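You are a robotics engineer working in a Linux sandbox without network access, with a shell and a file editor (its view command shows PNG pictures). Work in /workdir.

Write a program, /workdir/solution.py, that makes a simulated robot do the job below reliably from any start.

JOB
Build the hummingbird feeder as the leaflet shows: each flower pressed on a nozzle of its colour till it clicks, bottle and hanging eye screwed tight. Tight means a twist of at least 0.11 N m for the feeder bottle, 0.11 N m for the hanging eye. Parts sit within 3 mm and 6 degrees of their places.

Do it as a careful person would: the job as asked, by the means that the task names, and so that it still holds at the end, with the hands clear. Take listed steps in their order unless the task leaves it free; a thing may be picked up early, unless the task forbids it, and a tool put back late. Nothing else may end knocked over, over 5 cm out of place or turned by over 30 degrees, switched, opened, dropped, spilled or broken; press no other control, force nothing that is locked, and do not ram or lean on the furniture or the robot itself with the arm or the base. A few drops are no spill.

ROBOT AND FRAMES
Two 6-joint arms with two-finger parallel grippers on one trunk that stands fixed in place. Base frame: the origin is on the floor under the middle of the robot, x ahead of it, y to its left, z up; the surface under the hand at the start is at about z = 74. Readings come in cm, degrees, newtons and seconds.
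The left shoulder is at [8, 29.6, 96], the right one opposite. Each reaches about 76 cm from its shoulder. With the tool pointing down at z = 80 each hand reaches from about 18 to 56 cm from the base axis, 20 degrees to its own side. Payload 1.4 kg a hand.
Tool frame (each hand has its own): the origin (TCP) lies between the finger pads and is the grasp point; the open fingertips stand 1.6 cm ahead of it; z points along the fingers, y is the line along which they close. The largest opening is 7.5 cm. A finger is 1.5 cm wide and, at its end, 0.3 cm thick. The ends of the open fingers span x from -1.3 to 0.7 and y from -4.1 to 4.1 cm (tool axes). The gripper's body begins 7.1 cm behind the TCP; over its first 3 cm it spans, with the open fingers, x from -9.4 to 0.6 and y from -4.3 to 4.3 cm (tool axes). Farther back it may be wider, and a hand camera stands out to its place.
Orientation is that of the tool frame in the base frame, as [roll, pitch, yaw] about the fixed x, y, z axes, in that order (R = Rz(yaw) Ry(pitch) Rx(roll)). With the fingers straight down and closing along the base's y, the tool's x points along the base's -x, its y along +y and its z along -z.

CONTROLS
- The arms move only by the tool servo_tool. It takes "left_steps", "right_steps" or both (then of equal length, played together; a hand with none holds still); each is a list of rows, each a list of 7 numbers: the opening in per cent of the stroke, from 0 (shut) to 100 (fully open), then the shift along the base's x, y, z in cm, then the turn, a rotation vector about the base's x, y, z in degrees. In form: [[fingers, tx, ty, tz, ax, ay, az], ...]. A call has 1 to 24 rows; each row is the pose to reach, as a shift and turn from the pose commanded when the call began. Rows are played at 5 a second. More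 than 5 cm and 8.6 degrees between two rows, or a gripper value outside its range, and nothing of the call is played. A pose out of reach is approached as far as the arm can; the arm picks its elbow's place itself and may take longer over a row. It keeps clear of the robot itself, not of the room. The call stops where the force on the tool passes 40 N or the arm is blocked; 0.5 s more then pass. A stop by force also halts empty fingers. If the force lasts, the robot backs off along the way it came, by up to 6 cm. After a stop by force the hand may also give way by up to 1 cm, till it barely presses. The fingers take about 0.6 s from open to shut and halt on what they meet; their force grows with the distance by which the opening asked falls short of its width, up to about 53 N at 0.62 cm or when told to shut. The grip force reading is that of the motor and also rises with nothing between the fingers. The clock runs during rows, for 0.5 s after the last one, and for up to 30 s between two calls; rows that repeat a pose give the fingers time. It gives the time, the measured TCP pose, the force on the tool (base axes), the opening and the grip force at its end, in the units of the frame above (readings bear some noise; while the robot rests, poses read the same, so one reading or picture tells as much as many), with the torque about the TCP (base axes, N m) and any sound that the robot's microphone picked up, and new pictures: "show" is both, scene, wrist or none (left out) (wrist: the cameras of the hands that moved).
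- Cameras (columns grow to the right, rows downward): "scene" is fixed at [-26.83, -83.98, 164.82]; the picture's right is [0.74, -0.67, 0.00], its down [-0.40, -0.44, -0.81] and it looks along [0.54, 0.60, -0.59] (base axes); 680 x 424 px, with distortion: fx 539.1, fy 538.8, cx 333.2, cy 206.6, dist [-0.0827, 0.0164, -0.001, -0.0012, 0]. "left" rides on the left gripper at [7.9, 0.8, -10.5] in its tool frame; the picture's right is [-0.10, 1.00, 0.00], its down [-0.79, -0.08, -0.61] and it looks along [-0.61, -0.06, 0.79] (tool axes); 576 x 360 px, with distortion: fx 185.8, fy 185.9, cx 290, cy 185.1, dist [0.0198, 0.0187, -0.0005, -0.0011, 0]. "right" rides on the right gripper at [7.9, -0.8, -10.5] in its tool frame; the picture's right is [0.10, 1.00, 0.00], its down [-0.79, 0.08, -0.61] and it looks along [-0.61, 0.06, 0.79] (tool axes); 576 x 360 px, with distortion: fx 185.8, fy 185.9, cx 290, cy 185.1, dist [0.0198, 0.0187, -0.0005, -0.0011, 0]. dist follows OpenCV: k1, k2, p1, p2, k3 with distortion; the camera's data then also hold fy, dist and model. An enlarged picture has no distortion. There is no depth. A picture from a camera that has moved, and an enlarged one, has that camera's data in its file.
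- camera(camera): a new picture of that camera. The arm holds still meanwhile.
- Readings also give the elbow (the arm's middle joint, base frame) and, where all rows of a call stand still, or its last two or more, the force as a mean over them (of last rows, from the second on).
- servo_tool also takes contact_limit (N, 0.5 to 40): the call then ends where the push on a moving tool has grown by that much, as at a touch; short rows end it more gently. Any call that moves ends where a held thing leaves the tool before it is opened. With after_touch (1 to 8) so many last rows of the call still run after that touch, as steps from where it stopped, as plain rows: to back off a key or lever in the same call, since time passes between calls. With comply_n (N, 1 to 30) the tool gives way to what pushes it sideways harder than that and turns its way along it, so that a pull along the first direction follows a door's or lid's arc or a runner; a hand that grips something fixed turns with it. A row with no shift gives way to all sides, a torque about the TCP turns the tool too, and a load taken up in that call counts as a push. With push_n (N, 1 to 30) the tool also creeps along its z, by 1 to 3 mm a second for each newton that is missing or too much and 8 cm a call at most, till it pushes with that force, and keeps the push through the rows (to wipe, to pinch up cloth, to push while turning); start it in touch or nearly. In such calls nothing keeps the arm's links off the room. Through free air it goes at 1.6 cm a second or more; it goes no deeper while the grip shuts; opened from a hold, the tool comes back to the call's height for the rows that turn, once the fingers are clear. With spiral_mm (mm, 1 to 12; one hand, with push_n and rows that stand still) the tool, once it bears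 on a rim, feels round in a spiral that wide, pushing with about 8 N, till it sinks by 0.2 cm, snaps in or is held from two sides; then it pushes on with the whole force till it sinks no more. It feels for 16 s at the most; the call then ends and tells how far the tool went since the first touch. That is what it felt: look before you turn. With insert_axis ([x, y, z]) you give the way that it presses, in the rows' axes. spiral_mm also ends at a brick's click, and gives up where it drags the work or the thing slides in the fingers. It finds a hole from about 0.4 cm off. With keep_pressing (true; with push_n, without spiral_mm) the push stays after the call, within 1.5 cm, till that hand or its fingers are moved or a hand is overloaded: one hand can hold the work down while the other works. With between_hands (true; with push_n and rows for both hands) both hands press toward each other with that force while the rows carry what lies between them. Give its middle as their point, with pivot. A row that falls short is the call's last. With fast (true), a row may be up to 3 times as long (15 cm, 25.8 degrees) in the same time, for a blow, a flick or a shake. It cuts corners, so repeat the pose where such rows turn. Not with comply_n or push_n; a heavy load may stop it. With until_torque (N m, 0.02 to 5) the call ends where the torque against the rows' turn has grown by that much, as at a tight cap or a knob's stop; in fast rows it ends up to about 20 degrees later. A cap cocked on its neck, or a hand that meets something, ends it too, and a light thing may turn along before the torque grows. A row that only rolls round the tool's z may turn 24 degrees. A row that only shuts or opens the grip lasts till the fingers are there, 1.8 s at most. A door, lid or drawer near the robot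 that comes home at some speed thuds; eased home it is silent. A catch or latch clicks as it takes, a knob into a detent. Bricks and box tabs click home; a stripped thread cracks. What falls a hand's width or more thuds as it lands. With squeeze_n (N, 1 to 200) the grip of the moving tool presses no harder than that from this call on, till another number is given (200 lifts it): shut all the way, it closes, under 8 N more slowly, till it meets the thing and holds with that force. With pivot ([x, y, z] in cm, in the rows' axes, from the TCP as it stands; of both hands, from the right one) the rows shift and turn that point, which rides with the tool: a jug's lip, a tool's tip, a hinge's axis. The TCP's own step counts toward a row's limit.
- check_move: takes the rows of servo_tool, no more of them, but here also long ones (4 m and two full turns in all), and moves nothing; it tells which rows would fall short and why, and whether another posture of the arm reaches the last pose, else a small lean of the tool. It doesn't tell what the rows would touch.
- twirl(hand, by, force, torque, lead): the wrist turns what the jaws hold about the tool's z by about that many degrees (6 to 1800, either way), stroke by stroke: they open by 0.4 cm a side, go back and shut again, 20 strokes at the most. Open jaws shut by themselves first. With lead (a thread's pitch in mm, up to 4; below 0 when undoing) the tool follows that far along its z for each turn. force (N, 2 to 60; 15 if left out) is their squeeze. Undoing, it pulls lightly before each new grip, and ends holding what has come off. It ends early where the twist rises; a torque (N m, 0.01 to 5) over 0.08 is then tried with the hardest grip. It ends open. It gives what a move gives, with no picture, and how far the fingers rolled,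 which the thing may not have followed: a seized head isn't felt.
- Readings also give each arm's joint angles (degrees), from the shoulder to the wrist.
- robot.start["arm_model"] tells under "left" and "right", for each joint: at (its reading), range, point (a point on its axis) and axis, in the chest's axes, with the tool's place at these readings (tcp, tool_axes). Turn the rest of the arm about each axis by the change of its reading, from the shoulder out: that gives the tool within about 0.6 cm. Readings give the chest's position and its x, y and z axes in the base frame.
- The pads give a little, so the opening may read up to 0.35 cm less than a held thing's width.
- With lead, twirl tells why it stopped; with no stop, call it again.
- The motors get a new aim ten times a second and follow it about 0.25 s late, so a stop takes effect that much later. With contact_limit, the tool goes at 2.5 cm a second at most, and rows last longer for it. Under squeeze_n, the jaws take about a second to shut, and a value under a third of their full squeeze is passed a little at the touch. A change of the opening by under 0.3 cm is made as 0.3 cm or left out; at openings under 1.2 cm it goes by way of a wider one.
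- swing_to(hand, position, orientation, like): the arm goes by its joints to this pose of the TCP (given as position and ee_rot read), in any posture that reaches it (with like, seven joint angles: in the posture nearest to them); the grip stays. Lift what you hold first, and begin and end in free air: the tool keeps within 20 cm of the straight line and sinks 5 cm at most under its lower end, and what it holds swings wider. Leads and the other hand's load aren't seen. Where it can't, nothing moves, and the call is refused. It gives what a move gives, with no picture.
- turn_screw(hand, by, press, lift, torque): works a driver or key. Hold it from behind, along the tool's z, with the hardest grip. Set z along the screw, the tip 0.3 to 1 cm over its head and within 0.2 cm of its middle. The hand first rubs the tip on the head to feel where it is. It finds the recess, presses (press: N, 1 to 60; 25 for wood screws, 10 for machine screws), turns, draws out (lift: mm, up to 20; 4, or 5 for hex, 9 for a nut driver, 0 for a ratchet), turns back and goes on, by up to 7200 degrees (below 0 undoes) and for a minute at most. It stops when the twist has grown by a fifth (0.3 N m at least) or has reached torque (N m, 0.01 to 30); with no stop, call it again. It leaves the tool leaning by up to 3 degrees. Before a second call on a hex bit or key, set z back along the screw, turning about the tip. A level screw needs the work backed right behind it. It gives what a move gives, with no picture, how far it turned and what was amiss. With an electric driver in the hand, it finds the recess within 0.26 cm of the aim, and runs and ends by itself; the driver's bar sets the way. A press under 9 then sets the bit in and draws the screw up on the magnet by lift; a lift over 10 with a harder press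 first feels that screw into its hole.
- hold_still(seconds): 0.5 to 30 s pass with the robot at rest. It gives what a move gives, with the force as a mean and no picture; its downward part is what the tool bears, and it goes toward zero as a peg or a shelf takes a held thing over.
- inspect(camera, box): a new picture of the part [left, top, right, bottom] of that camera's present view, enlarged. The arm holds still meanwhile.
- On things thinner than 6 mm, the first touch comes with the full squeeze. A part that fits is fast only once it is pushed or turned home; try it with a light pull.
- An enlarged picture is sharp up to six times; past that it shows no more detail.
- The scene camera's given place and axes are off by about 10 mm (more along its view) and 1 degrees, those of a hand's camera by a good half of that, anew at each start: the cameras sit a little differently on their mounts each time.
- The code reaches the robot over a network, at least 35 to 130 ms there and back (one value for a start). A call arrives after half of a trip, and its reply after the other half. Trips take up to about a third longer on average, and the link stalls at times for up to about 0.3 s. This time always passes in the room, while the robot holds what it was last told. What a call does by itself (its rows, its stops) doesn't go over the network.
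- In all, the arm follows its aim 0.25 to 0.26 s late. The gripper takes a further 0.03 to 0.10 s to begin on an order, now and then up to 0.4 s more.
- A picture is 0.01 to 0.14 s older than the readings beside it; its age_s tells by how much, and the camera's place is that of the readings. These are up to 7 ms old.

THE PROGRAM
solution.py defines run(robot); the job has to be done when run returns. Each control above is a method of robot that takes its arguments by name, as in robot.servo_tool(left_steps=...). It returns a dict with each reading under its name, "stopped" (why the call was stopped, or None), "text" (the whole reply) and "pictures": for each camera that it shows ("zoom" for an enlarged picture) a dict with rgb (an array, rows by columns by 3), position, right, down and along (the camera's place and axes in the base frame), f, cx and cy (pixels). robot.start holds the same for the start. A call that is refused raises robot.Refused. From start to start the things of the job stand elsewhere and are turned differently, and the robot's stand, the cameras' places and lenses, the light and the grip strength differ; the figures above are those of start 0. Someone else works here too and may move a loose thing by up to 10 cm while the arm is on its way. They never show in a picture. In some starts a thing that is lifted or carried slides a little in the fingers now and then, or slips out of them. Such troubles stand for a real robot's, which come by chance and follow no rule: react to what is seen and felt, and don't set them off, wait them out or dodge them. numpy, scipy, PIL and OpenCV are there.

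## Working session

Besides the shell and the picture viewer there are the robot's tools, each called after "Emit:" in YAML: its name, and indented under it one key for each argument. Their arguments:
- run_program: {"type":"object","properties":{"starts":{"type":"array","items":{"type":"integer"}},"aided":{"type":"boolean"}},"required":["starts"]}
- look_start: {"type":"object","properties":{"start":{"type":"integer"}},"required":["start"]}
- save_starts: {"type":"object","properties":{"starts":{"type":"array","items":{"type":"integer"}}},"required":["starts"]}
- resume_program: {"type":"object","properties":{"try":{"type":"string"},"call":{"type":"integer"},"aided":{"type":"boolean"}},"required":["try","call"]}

Start 0 reads:
clock: 0.0
left_position: [30.86, 24.82, 100.81]
left_ee_rot: [179.6, 0.3, 180.0]
left_force: [-0.2, -0.2, 0.3]
left_torque: [-0.02, -0.02, -0.04]
left_finger_gap: 7.5
left_finger_force: 0.0
left_joint angles: [10.3, 5.5, 0.0, 92.4, 81.9, 90.5, 10.3]
left_elbow: [10.4, 29.22, 122.3]
right_position: [27.06, -2.53, 96.94]
right_ee_rot: [179.2, -0.1, -179.7]
right_force: [-0.7, 0.2, -0.1]
right_torque: [-0.02, 0.01, 0.0]
right_finger_gap: 7.5
right_finger_force: 0.0
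right_joint angles: [46.9, 22.3, 0.0, 80.3, 76.9, 89.4, 46.6]
right_elbow: [14.2, -21.21, 120.42]
chest position: [-0.0, -0.01, 96.0]
chest axes: [[1.0, 0.0004, 0.0], [-0.0004, 1.0, 0.0], [0.0, 0.0, 1.0]]
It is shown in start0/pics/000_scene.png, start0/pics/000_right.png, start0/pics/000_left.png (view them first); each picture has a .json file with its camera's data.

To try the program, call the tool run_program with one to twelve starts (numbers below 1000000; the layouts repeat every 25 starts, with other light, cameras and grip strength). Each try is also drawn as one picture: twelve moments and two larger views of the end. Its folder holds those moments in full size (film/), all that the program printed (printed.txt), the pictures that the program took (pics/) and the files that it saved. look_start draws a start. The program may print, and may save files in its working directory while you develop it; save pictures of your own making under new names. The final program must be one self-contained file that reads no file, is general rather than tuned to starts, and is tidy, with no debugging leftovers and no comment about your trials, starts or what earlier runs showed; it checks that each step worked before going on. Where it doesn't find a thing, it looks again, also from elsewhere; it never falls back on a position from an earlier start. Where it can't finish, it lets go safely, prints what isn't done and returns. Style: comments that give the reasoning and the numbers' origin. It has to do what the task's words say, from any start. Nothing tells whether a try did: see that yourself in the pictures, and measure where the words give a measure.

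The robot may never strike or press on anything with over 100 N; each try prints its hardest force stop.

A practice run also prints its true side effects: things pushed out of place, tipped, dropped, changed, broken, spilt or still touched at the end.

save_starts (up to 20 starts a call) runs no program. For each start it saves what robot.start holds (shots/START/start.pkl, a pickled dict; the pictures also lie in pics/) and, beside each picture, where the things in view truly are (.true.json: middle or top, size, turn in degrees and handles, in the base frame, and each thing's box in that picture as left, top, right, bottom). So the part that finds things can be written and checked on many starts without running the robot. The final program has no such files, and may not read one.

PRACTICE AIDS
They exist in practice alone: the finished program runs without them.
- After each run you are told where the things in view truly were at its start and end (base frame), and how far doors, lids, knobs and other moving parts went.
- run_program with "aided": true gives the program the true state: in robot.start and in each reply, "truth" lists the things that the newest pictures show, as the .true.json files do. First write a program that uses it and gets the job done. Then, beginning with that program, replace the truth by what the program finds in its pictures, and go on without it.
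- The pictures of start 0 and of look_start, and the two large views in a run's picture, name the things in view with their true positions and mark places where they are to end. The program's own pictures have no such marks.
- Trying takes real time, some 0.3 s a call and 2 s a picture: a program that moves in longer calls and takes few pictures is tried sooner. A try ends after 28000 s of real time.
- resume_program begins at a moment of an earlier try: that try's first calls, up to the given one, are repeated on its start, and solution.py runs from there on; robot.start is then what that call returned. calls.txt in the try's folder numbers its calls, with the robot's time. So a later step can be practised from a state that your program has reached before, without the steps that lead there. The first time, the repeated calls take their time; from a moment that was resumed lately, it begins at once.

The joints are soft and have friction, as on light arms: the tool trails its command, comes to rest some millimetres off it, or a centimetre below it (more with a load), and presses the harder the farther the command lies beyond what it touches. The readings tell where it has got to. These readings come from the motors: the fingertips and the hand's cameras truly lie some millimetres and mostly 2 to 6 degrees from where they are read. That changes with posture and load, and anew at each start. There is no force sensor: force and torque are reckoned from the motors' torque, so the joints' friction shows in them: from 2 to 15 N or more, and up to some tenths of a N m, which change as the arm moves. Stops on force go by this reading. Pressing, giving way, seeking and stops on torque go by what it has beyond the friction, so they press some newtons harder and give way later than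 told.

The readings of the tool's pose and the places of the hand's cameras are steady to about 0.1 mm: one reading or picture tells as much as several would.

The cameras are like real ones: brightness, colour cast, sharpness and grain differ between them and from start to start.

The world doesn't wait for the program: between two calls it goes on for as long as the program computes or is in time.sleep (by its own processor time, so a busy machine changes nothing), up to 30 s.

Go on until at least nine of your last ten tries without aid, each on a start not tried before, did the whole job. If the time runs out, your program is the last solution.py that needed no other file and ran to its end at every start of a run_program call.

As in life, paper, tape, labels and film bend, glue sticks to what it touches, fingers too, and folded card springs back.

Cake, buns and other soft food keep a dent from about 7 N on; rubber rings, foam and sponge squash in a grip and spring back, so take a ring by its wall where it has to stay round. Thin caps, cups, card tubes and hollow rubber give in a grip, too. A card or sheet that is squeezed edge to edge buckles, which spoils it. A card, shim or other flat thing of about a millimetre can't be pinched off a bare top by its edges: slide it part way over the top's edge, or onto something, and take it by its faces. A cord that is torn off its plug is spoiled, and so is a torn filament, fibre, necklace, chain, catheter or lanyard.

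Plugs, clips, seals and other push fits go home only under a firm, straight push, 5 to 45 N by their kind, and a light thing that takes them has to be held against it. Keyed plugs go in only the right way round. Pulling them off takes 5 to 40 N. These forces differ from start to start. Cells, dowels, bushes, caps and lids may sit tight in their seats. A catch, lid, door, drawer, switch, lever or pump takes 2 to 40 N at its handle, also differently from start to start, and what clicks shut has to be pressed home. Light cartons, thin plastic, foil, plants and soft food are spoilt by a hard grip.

```bash
cd /workdir; ls -laR . | head -60; cat start0/pics/*.json; nproc; free -g; python3 -c "import cv2, numpy, scipy; print(cv2.__version__, numpy.__version__, scipy.__version__)"
```

```text
.:
total 16
drwxr-xr-x  4 agent agent 4096 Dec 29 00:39 .
drwxr-xr-x 22 root  root  4096 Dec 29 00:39 ..
drwxr-xr-x  2 agent agent 4096 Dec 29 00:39 pics
drwxr-xr-x  3 agent agent 4096 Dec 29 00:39 start0

./pics:
total 8
drwxr-xr-x 2 agent agent 4096 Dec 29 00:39 .
drwxr-xr-x 4 agent agent 4096 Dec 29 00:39 ..

./start0:
total 12
drwxr-xr-x 3 agent agent 4096 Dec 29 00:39 .
drwxr-xr-x 4 agent agent 4096 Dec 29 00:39 ..
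drwxr-xr-x 2 agent agent 4096 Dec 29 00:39 pics

./start0/pics:
total 956
drwxr-xr-x 2 agent agent   4096 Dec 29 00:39 .
drwxr-xr-x 3 agent agent   4096 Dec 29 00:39 ..
-rw-r--r-- 1 agent agent    275 Jan  1  1970 000_left.json
-rw-r--r-- 1 agent agent 268015 Jan  1  1970 000_left.png
-rw-r--r-- 1 agent agent    275 Jan  1  1970 000_right.json
-rw-r--r-- 1 agent agent 258464 Jan  1  1970 000_right.png
-rw-r--r-- 1 agent agent    277 Jan  1  1970 000_scene.json
-rw-r--r-- 1 agent agent 423480 Jan  1  1970 000_scene.png
{"position": [22.95, 25.53, 111.27], "right": [0.0982, 0.9952, 0.0077], "down": [0.7832, -0.0819, 0.6164], "along": [0.614, -0.0545, -0.7874], "f": 185.8, "cx": 290.0, "cy": 185.1, "fy": 185.9, "dist": [0.0198, 0.0187, -0.0005, -0.0011, 0], "model": "radial", "age_s": 0.087}{"position": [19.13, -3.53, 107.49], "right": [-0.1026, 0.9946, 0.0145], "down": [0.7874, 0.0723, 0.6123], "along": [0.6079, 0.0742, -0.7906], "f": 185.8, "cx": 290.0, "cy": 185.1, "fy": 185.9, "dist": [0.0198, 0.0187, -0.0005, -0.0011, 0], "model": "radial", "age_s": 0.084}{"position": [-26.83, -83.98, 164.82], "right": [0.7403, -0.6723, 0.0], "down": [-0.3954, -0.4354, -0.8088], "along": [0.5437, 0.5987, -0.5881], "f": 539.1, "cx": 333.2, "cy": 206.6, "fy": 538.8, "dist": [-0.0827, 0.0164, -0.001, -0.0012, 0], "model": "radial", "age_s": 0.086}2
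               total        used        free      shared  buff/cache   available
Mem:               3           0           3           0           0           3
Swap:              0           0           0
4.12.0 2.3.5 1.16.1
```

View /workdir/start0/pics/000_scene.png

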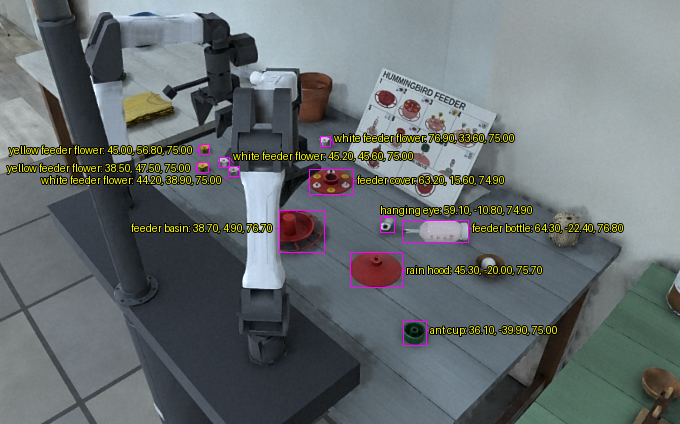

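View /workdir/start0/pics/000_right.png

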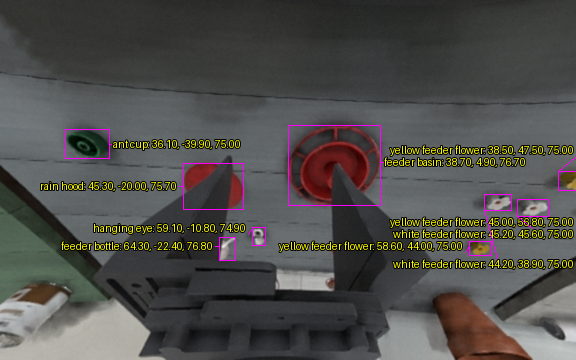

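View /workdir/start0/pics/000_left.png

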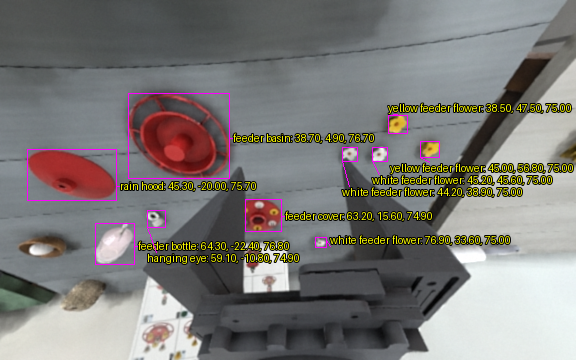

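Emit:
save_starts:
  starts: [0,1,2,3,4,5,6,7,8,9,10,11]

```text
shots/0: start.pkl, pics/000_scene.true.json, pics/000_right.true.json, pics/000_left.true.json
shots/1: start.pkl, pics/000_scene.true.json, pics/000_right.true.json, pics/000_left.true.json
shots/2: start.pkl, pics/000_scene.true.json, pics/000_right.true.json, pics/000_left.true.json
shots/3: start.pkl, pics/000_scene.true.json, pics/000_right.true.json, pics/000_left.true.json
shots/4: start.pkl, pics/000_scene.true.json, pics/000_right.true.json, pics/000_left.true.json
shots/5: start.pkl, pics/000_scene.true.json, pics/000_right.true.json, pics/000_left.true.json
shots/6: start.pkl, pics/000_scene.true.json, pics/000_right.true.json, pics/000_left.true.json
shots/7: start.pkl, pics/000_scene.true.json, pics/000_right.true.json, pics/000_left.true.json
shots/8: start.pkl, pics/000_scene.true.json, pics/000_right.true.json, pics/000_left.true.json
shots/9: start.pkl, pics/000_scene.true.json, pics/000_right.true.json, pics/000_left.true.json
shots/10: start.pkl, pics/000_scene.true.json, pics/000_right.true.json, pics/000_left.true.json
shots/11: start.pkl, pics/000_scene.true.json, pics/000_right.true.json, pics/000_left.true.json
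```

```bash
cd /workdir; ls -R shots | head -40; ls pics | head -20
```

```text
shots:
0
1
10
11
2
3
4
5
6
7
8
9

shots/0:
pics
start.pkl

shots/0/pics:
000_left.json
000_left.png
000_left.true.json
000_right.json
000_right.png
000_right.true.json
000_scene.json
000_scene.png
000_scene.true.json

shots/1:
pics
start.pkl

shots/1/pics:
000_left.json
000_left.png
000_left.true.json
000_right.json
000_right.png
000_right.true.json
```

```bash
cd /workdir; cat shots/0/pics/000_scene.true.json; echo; cat shots/1/pics/000_scene.true.json; python3 -c "
import pickle
d=pickle.load(open('shots/0/start.pkl','rb'))
for k,v in d.items():
    if k!='pictures': print(k, repr(v))
for k,v in d['pictures'].items(): print(k, {a:(b if a!='rgb' else b.shape) for a,b in v.items()})
"
python3 -c "
import cv2,numpy as np
ims=[cv2.imread(f'/workdir/shots/{i}/pics/000_scene.png') for i in range(12)]
print([i.shape for i in ims])
for k in range(2):
    s=ims[6*k:6*k+6]
    cv2.imwrite(f'/workdir/pics/m{k}.png',np.vstack([np.hstack(s[i:i+2]) for i in (0,2,4)]))
"
```

```text
{"time_s": 0.0, "things": [{"name": "feeder basin", "centre": [38.7, 4.9, 76.7], "size": [17.3, 17.3, 5.4], "yaw": 156.0, "tilt": 0, "foot_top_z": [74.0, 79.4], "box": [279, 210, 324, 252]}, {"name": "feeder cover", "centre": [63.2, 15.6, 74.9], "size": [12.9, 12.9, 1.8], "yaw": -13.0, "tilt": 0, "foot_top_z": [74.0, 75.8], "box": [309, 169, 353, 194]}, {"name": "rain hood", "centre": [45.3, -20.0, 75.7], "size": [12.4, 12.4, 3.4], "yaw": -130.0, "tilt": 0, "foot_top_z": [74.0, 77.4], "box": [350, 252, 402, 287]}, {"name": "ant cup", "centre": [36.1, -39.9, 75.0], "size": [4.4, 4.4, 2.0], "yaw": -93.0, "tilt": 0, "foot_top_z": [74.0, 76.0], "box": [403, 321, 426, 345]}, {"name": "yellow feeder flower", "centre": [45.0, 56.8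, 75.0], "size": [3.2, 3.0, 2.1], "yaw": -57.0, "tilt": 0, "foot_top_z": [74.0, 76.1], "box": [199, 144, 209, 154]}, {"name": "white feeder flower", "centre": [45.2, 45.6, 75.0], "size": [3.2, 3.0, 2.1], "yaw": -168.0, "tilt": 0, "foot_top_z": [74.0, 76.1], "box": [219, 157, 229, 167]}, {"name": "yellow feeder flower", "centre": [38.5, 47.5, 75.0], "size": [3.2, 3.0, 2.1], "yaw": 39.0, "tilt": 0, "foot_top_z": [74.0, 76.1], "box": [197, 162, 208, 172]}, {"name": "white feeder flower", "centre": [44.2, 38.9, 75.0], "size": [3.2, 3.0, 2.1], "yaw": -29.0, "tilt": 0, "foot_top_z": [74.0, 76.1], "box": [228, 166, 239, 176]}, {"name": "yellow feeder flower", "centre": [58.6, 44.0, 75.0], "size": [3.2, 3.0, 2.1], "yaw": 159.0, "tilt": 0, "foot_top_z": [74.0, 76.1]}, {"name": "white feeder flower", "centre": [76.9, 33.6, 75.0], "size": [3.2, 3.0, 2.1], "yaw": -88.0, "tilt": 0, "foot_top_z": [74.0, 76.1], "box": [320, 136, 330, 146]}, {"name": "feeder bottle", "centre": [64.3, -22.4, 76.8], "size": [5.6, 5.6, 16.6], "yaw": 136.0, "tilt": 90, "foot_top_z": [74.0, 79.6], "box": [402, 220, 468, 242]}, {"name": "hanging eye", "centre": [59.1, -10.8, 74.9], "size": [2.6, 2.4, 4.0], "yaw": -77.0, "tilt": 106, "foot_top_z": [73.2, 76.6], "box": [380, 217, 394, 232]}]}
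{"time_s": 0.0, "things": [{"name": "feeder basin", "centre": [62.2, -7.7, 76.7], "size": [17.3, 17.3, 5.4], "yaw": -106.0, "tilt": 0, "foot_top_z": [74.0, 79.4], "box": [273, 158, 333, 205]}, {"name": "feeder cover", "centre": [63.9, 15.2, 74.9], "size": [12.9, 12.9, 1.8], "yaw": 158.0, "tilt": 0, "foot_top_z": [74.0, 75.8], "box": [247, 226, 297, 270]}, {"name": "rain hood", "centre": [61.2, -27.7, 75.7], "size": [12.4, 12.4, 3.4], "yaw": -99.0, "tilt": 0, "foot_top_z": [74.0, 77.4], "box": [304, 123, 343, 151]}, {"name": "ant cup", "centre": [45.8, -34.8, 75.0], "size": [4.4, 4.4, 2.0], "yaw": -55.0, "tilt": 0, "foot_top_z": [74.0, 76.0], "box": [367, 120, 382, 134]}, {"name": "yellow feeder flower", "centre": [35.8, 11.2, 75.0], "size": [3.2, 3.0, 2.1], "yaw": -41.0, "tilt": 0, "foot_top_z": [74.0, 76.1], "box": [374, 247, 386, 261]}, {"name": "white feeder flower", "centre": [50.1, 17.3, 75.0], "size": [3.2, 3.0, 2.1], "yaw": -37.0, "tilt": 0, "foot_top_z": [74.0, 76.1], "box": [313, 256, 327, 269]}, {"name": "yellow feeder flower", "centre": [52.2, 8.3, 75.0], "size": [3.2, 3.0, 2.1], "yaw": 4.0, "tilt": 0, "foot_top_z": [74.0, 76.1], "box": [316, 226, 328, 237]}, {"name": "white feeder flower", "centre": [55.3, 32.7, 75.0], "size": [3.2, 3.0, 2.1], "yaw": -81.0, "tilt": 0, "foot_top_z": [74.0, 76.1], "box": [275, 307, 289, 321]}, {"name": "yellow feeder flower", "centre": [62.5, 35.7, 75.0], "size": [3.2, 3.0, 2.1], "yaw": 91.0, "tilt": 0, "foot_top_z": [74.0, 76.1], "box": [241, 311, 255, 326]}, {"name": "white feeder flower", "centre": [53.9, 42.4, 75.0], "size": [3.2, 3.0, 2.1], "yaw": 50.0, "tilt": 0, "foot_top_z": [74.0, 76.1], "box": [266, 349, 281, 365]}, {"name": "feeder bottle", "centre": [37.6, -3.7, 76.8], "size": [5.6, 5.6, 16.6], "yaw": -157.0, "tilt":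 90, "foot_top_z": [74.0, 79.6], "box": [353, 193, 413, 217]}, {"name": "hanging eye", "centre": [45.3, -15.1, 74.9], "size": [2.6, 2.4, 4.0], "yaw": 149.0, "tilt": 106, "foot_top_z": [73.2, 76.6], "box": [358, 165, 372, 179]}]}stopped None
text 'clock: 0.0\nleft_position: [30.86, 24.82, 100.81]\nleft_ee_rot: [179.6, 0.3, 180.0]\nleft_force: [-0.2, -0.2, 0.3]\nleft_torque: [-0.02, -0.02, -0.04]\nleft_finger_gap: 7.5\nleft_finger_force: 0.0\nleft_joint angles: [10.3, 5.5, 0.0, 92.4, 81.9, 90.5, 10.3]\nleft_elbow: [10.4, 29.22, 122.3]\nright_position: [27.06, -2.53, 96.94]\nright_ee_rot: [179.2, -0.1, -179.7]\nright_force: [-0.7, 0.2, -0.1]\nright_torque: [-0.02, 0.01, 0.0]\nright_finger_gap: 7.5\nright_finger_force: 0.0\nright_joint angles: [46.9, 22.3, 0.0, 80.3, 76.9, 89.4, 46.6]\nright_elbow: [14.2, -21.21, 120.42]\nchest position: [-0.0, -0.01, 96.0]\nchest axes: [[1.0, 0.0004, 0.0], [-0.0004, 1.0, 0.0], [0.0, 0.0, 1.0]]'
clock 0.0
left_position [30.86, 24.82, 100.81]
left_ee_rot [179.6, 0.3, 180.0]
left_force [-0.2, -0.2, 0.3]
left_torque [-0.02, -0.02, -0.04]
left_finger_gap 7.5
left_finger_force 0.0
left_joint angles [10.3, 5.5, 0.0, 92.4, 81.9, 90.5, 10.3]
left_elbow [10.4, 29.22, 122.3]
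right_position [27.06, -2.53, 96.94]
right_ee_rot [179.2, -0.1, -179.7]
right_force [-0.7, 0.2, -0.1]
right_torque [-0.02, 0.01, 0.0]
right_finger_gap 7.5
right_finger_force 0.0
right_joint angles [46.9, 22.3, 0.0, 80.3, 76.9, 89.4, 46.6]
right_elbow [14.2, -21.21, 120.42]
chest position [-0.0, -0.01, 96.0]
chest axes [[1.0, 0.0004, 0.0], [-0.0004, 1.0, 0.0], [0.0, 0.0, 1.0]]
arm_model {'left': {'at': [10.33, 5.51, 0.0, 92.36, 81.86, 90.47, 10.29], 'range': [[-148.0, 173.0], [-88.0, 118.0], [0.0, 0.0], [2.0, 175.0], [-88.0, 88.0], [2.0, 178.0], [-118.0, 118.0]], 'point': [[6.0, 30.0, -4.09], [7.97, 29.64, 0.0], [7.97, 29.64, 0.0], [10.46, 29.18, 26.28], [35.15, 24.69, 28.87], [39.07, 23.97, 21.49], [35.2, 24.71, 17.94]], 'axis': [[0.0, 0.0, -1.0], [0.1793, 0.9838, 0.0], [0.0, 0.0, 0.0], [0.1793, 0.9838, 0.0], [0.1793, 0.9838, 0.0], [0.9838, -0.1793, 0.0047], [-0.0061, -0.0073, 1.0]], 'slides': [False, False, False, False, False, False, False], 'tcp': [30.88, 24.81, 4.81], 'tool_axes': [[-1.0, 0.0007, -0.0061], [0.0007, 1.0, 0.0073], [0.0061, 0.0073, -1.0]]}, 'right': {'at': [46.89, 22.3, 0.0, 80.27, 76.89, 89.38, 46.61], 'range': [[-148.0, 173.0], [-88.0, 118.0], [0.0, 0.0], [2.0, 175.0], [-88.0, 88.0], [2.0, 178.0], [-118.0, 118.0]], 'point': [[6.0, -30.0, -4.09], [7.37, -28.54, 0.0], [7.37, -28.54, 0.0], [14.21, -21.23, 24.43], [31.45, -2.82, 24.95], [34.2, 0.12, 17.59], [31.49, -2.72, 14.03]], 'axis': [[0.0, 0.0, 1.0], [-0.73, 0.6835, 0.0], [0.0, 0.0, 0.0], [-0.73, 0.6835, 0.0], [-0.73, 0.6835, 0.0], [-0.6834, -0.73, -0.0095], [-0.0014, 0.0144, -0.9999]], 'slides': [False, False, False, False, False, False, False], 'tcp': [27.07, -2.55, 0.93], 'tool_axes': [[-1.0, -0.0049, 0.0013], [-0.0049, 0.9999, 0.0144], [-0.0014, 0.0144, -0.9999]]}}
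scene {'position': array([-26.83, -83.98, 164.82]), 'right': array([ 0.7403, -0.6723,  0.    ]), 'down': array([-0.3954, -0.4354, -0.8088]), 'along': array([ 0.5437,  0.5987, -0.5881]), 'f': 539.1, 'cx': 333.2, 'cy': 206.6, 'fy': 538.8, 'dist': array([-0.0827,  0.0164, -0.001 , -0.0012,  0.    ]), 'model': 'radial', 'age_s': 0.086, 'rgb': (424, 680, 3)}
right {'position': array([ 19.13,  -3.53, 107.49]), 'right': array([-0.1026,  0.9946,  0.0145]), 'down': array([0.7874, 0.0723, 0.6123]), 'along': array([ 0.6079,  0.0742, -0.7906]), 'f': 185.8, 'cx': 290.0, 'cy': 185.1, 'fy': 185.9, 'dist': array([ 0.0198,  0.0187, -0.0005, -0.0011,  0.    ]), 'model': 'radial', 'age_s': 0.084, 'rgb': (360, 576, 3)}
left {'position': array([ 22.95,  25.53, 111.27]), 'right': array([0.0982, 0.9952, 0.0077]), 'down': array([ 0.7832, -0.0819,  0.6164]), 'along': array([ 0.614 , -0.0545, -0.7874]), 'f': 185.8, 'cx': 290.0, 'cy': 185.1, 'fy': 185.9, 'dist': array([ 0.0198,  0.0187, -0.0005, -0.0011,  0.    ]), 'model': 'radial', 'age_s': 0.087, 'rgb': (360, 576, 3)}
[(424, 680, 3), (424, 680, 3), (424, 680, 3), (424, 680, 3), (424, 680, 3), (424, 680, 3), (424, 680, 3), (424, 680, 3), (424, 680, 3), (424, 680, 3), (424, 680, 3), (424, 680, 3)]
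```

View /workdir/pics/m0.png

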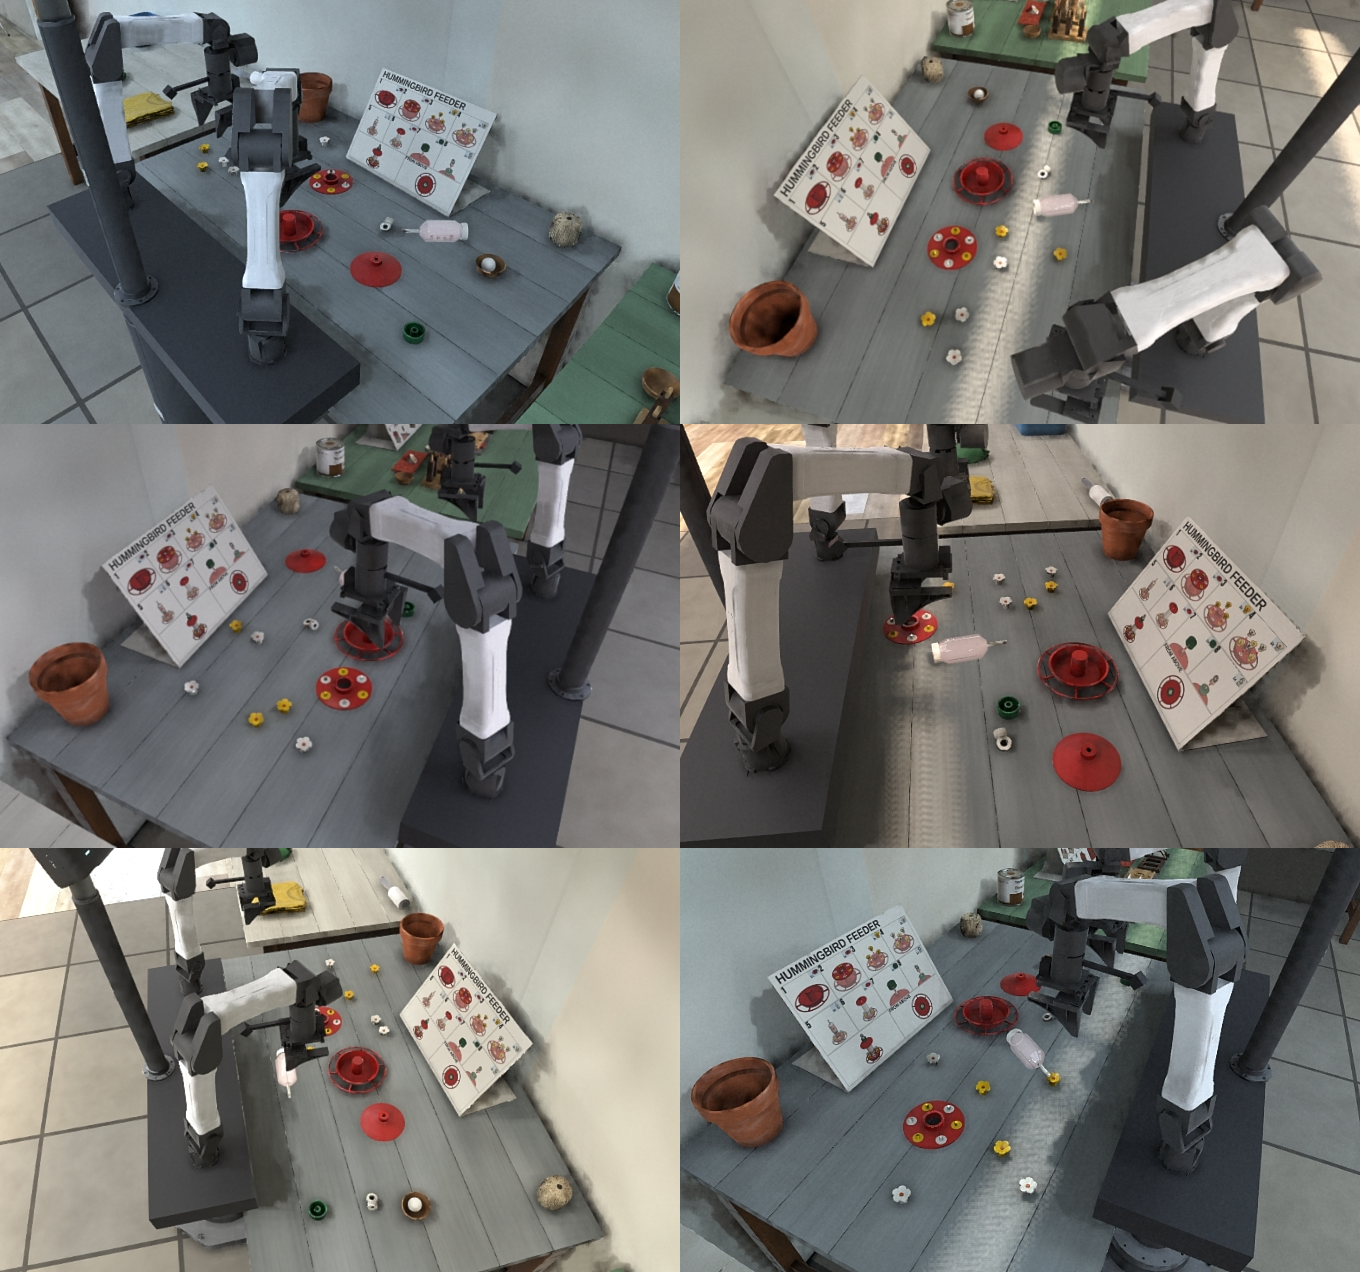

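View /workdir/pics/m1.png

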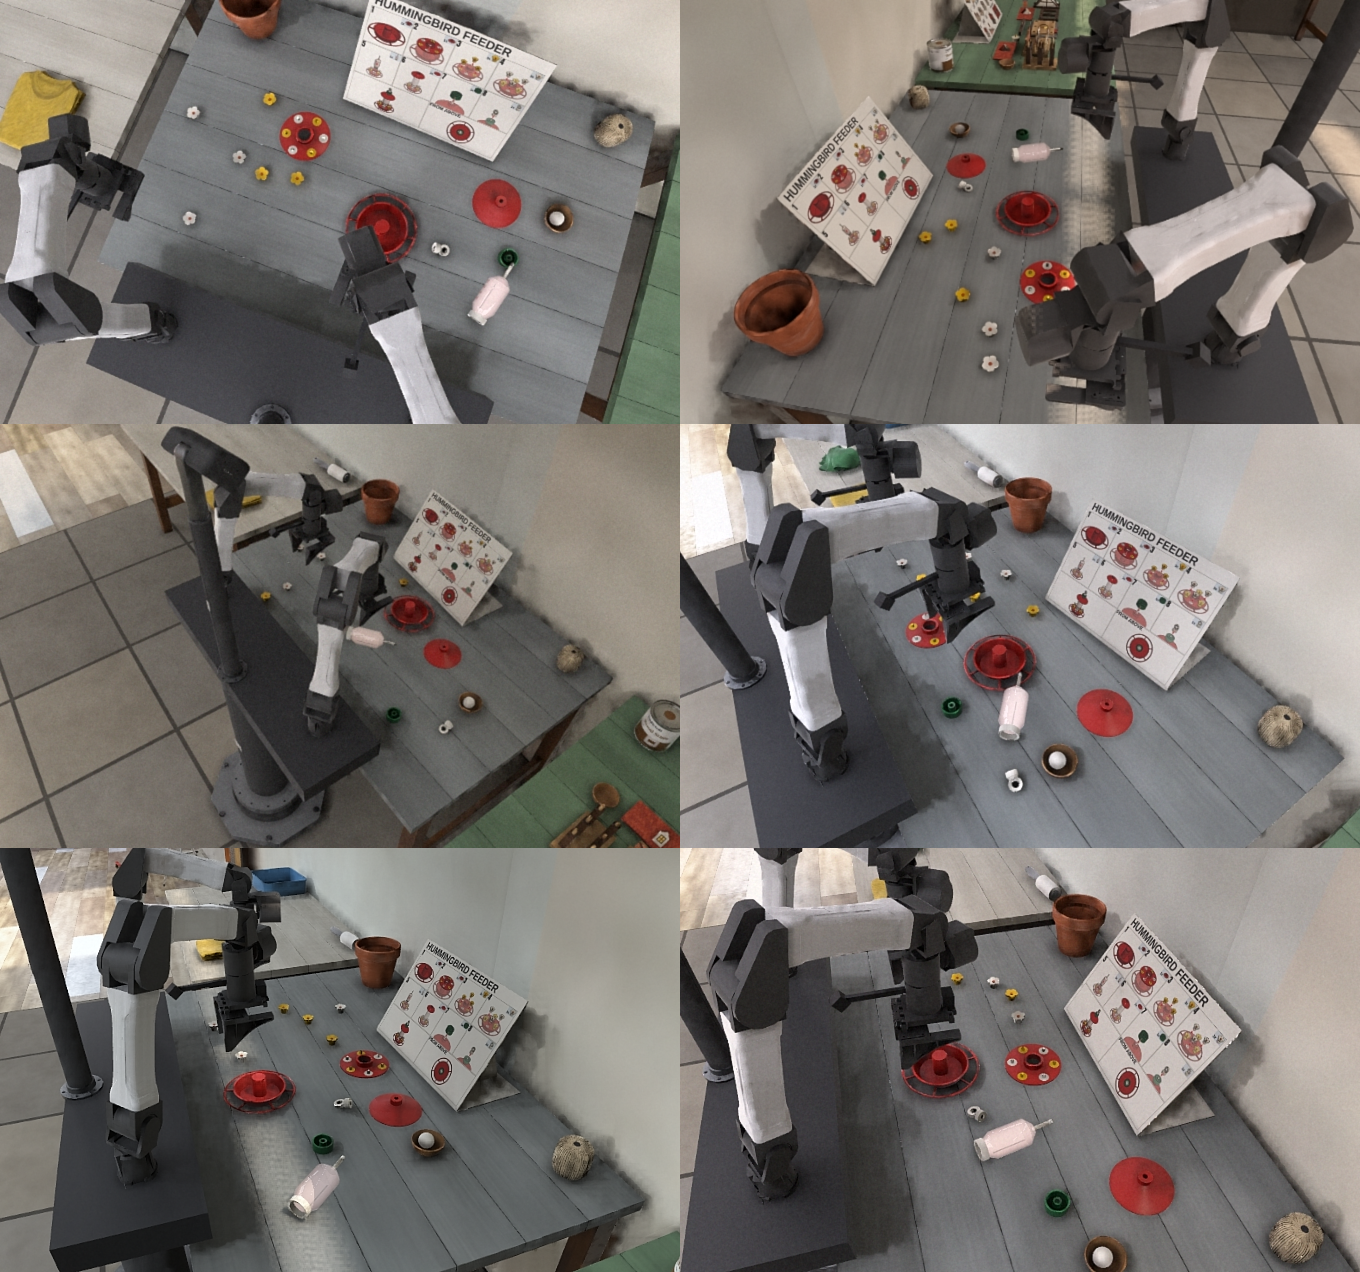

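```bash
cd /workdir; cat > solution.py <<'EOF'
import cv2, numpy as np
def run(robot):
    def z(name, cam, box):
        r = robot.inspect(camera=cam, box=box)
        p = r['pictures']['zoom']
        print(name, {k:(v if k!='rgb' else v.shape) for k,v in p.items()}, r.get('clock'))
        cv2.imwrite(name+'.png', p['rgb'][...,::-1])
    print(robot.start.get('truth'))
    z('leaf', 'scene', [335,0,565,165])
    z('leaf1', 'scene', [350,10,465,85])
    z('leaf2', 'scene', [440,35,555,110])
    z('leaf3', 'scene', [340,50,455,125])
    z('leaf4', 'scene', [420,85,535,160])
    z('cover', 'scene', [230,95,350,195])
    z('bottle', 'scene', [420,230,540,330])
    z('hood', 'scene', [465,170,585,245])
    z('basin', 'scene', [330,180,460,270])
EOF
```

```text
(no output)
```

Emit:
run_program:
  starts: [6]
  aided: true

```text
start 6: the program ran to its end; ended at 1 s after 9 calls; force stops 0; side effects: none; picture: runs/002_start6/film.png
truly, at the start (base frame, cm): feeder basin middle [44.9, -8.2, 76.7], turned 62.0 degrees; feeder cover middle [60.9, 18.3, 74.9], turned 101.0 degrees; rain hood middle [61.2, -33.7, 75.7], turned -153.0 degrees; ant cup middle [48.8, -40.1, 75.0], turned 78.0 degrees; yellow feeder flower middle [66.7, 30.2, 75.0], turned 81.0 degrees; white feeder flower middle [49.5, 31.7, 75.0], turned 103.0 degrees; yellow feeder flower middle [49.4, 15.8, 75.0], turned 14.0 degrees; white feeder flower middle [30.6, 37.4, 75.0], turned 125.0 degrees; yellow feeder flower middle [47.5, 24.7, 75.0], turned 106.0 degrees; white feeder flower middle [56.4, 47.7, 75.0], turned -52.0 degrees; feeder bottle middle [39.7, -38.9, 76.8], turned -16.0 degrees; hanging eye middle [45.1, -23.8, 74.9], turned 4.0 degrees
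truly, at the end (base frame, cm): feeder basin middle [44.9, -8.2, 76.7], turned 62.0 degrees; feeder cover middle [60.9, 18.3, 74.9], turned 101.0 degrees; rain hood middle [61.2, -33.7, 75.7], turned -153.0 degrees; ant cup middle [48.8, -40.1, 75.0], turned 78.0 degrees; yellow feeder flower middle [66.7, 30.2, 75.0], turned 81.0 degrees; white feeder flower middle [49.5, 31.7, 75.0], turned 103.0 degrees; yellow feeder flower middle [49.4, 15.8, 75.0], turned 14.0 degrees; white feeder flower middle [30.6, 37.4, 75.0], turned 125.0 degrees; yellow feeder flower middle [47.5, 24.7, 75.0], turned 106.0 degrees; white feeder flower middle [56.4, 47.7, 75.0], turned -52.0 degrees; feeder bottle middle [39.7, -38.9, 76.8], turned -16.0 degrees; hanging eye middle [45.1, -23.8, 74.9], turned 4.0 degrees
74.9], 'size': [2.6, 2.4, 4.0], 'yaw': 4.0, 'tilt': 106, 'foot_top_z': [73.2, 76.6]}]
leaf {'position': array([ 27.55,  -3.43, 187.06]), 'right': array([ 0.3598, -0.933 ,  0.    ]), 'down': array([-0.9214, -0.3553, -0.1573]), 'along': array([ 0.1467,  0.0566, -0.9876]), 'f': 1121.8, 'cx': 42.6, 'cy': 525.2, 'age_s': 0.019, 'rgb': (423, 680, 3)} None
leaf1 {'position': array([ 27.55,  -3.43, 187.06]), 'right': array([ 0.3598, -0.933 ,  0.    ]), 'down': array([-0.9214, -0.3553, -0.1573]), 'along': array([ 0.1467,  0.0566, -0.9876]), 'f': 2467.7, 'cx': -68.9, 'cy': 1082.3, 'age_s': 0.022, 'rgb': (423, 680, 3)} None
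leaf2 {'position': array([ 27.55,  -3.43, 187.06]), 'right': array([ 0.3598, -0.933 ,  0.    ]), 'down': array([-0.9214, -0.3553, -0.1573]), 'along': array([ 0.1467,  0.0566, -0.9876]), 'f': 2437.5, 'cx': -556.2, 'cy': 941.6, 'age_s': 0.026, 'rgb': (423, 680, 3)} None
leaf3 {'position': array([ 27.55,  -3.43, 187.06]), 'right': array([ 0.3598, -0.933 ,  0.    ]), 'down': array([-0.9214, -0.3553, -0.1573]), 'along': array([ 0.1467,  0.0566, -0.9876]), 'f': 2510.2, 'cx': -18.1, 'cy': 871.5, 'age_s': 0.029, 'rgb': (423, 680, 3)} None
leaf4 {'position': array([ 27.55,  -3.43, 187.06]), 'right': array([ 0.3598, -0.933 ,  0.    ]), 'down': array([-0.9214, -0.3553, -0.1573]), 'along': array([ 0.1467,  0.0566, -0.9876]), 'f': 2501.6, 'cx': -462.1, 'cy': 678.6, 'age_s': 0.032, 'rgb': (423, 680, 3)} None
cover {'position': array([ 27.55,  -3.43, 187.06]), 'right': array([ 0.3598, -0.933 ,  0.    ]), 'down': array([-0.9214, -0.3553, -0.1573]), 'along': array([ 0.1467,  0.0566, -0.9876]), 'f': 1923.0, 'cx': 522.6, 'cy': 472.1, 'age_s': 0.035, 'rgb': (423, 680, 3)} None
bottle {'position': array([ 27.55,  -3.43, 187.06]), 'right': array([ 0.3598, -0.933 ,  0.    ]), 'down': array([-0.9214, -0.3553, -0.1573]), 'along': array([ 0.1467,  0.0566, -0.9876]), 'f': 1879.9, 'cx': -274.1, 'cy': -96.6, 'age_s': 0.048, 'rgb': (423, 680, 3)} None
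hood {'position': array([ 27.55,  -3.43, 187.06]), 'right': array([ 0.3598, -0.933 ,  0.    ]), 'down': array([-0.9214, -0.3553, -0.1573]), 'along': array([ 0.1467,  0.0566, -0.9876]), 'f': 2471.2, 'cx': -717.0, 'cy': 205.6, 'age_s': 0.018, 'rgb': (423, 680, 3)} None
basin {'position': array([ 27.55,  -3.43, 187.06]), 'right': array([ 0.3598, -0.933 ,  0.    ]), 'down': array([-0.9214, -0.3553, -0.1573]), 'along': array([ 0.1467,  0.0566, -0.9876]), 'f': 2135.2, 'cx': 49.1, 'cy': 124.8, 'age_s': 0.021, 'rgb': (423, 680, 3)} None
```

```bash
cd /workdir; ls -R runs/002_start6 | head -50; cd runs/002_start6; python3 -c "
import cv2,numpy as np,glob
f=lambda n: cv2.imread(glob.glob('**/'+n+'.png',recursive=True)[0])
cv2.imwrite('/workdir/pics/a.png',np.vstack([np.hstack([f('leaf1'),f('leaf2')]),np.hstack([f('leaf3'),f('leaf4')])]))
cv2.imwrite('/workdir/pics/b.png',np.vstack([np.hstack([f('cover'),f('bottle')]),np.hstack([f('hood'),f('basin')])]))
cv2.imwrite('/workdir/pics/c.png',cv2.resize(f('leaf'),None,fx=2,fy=2,interpolation=cv2.INTER_CUBIC))
"
```

```text
runs/002_start6:
basin.png
bottle.png
calls.txt
cover.png
film
film.png
hood.png
leaf.png
leaf1.png
leaf2.png
leaf3.png
leaf4.png
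pics
printed.txt
solution.py

runs/002_start6/film:
00_0s.png
01_0s.png
02_0s.png
03_0s.png
04_0s.png
05_0s.png
06_1s.png
07_1s.png
08_1s.png
09_1s.png
10_1s.png
11_1s.png

runs/002_start6/pics:
000_left.json
000_left.png
000_right.json
000_right.png
000_scene.json
000_scene.png
001_zoom.json
001_zoom.png
002_zoom.json
002_zoom.png
003_zoom.json
003_zoom.png
004_zoom.json
004_zoom.png
005_zoom.json
005_zoom.png
006_zoom.json
006_zoom.png
```

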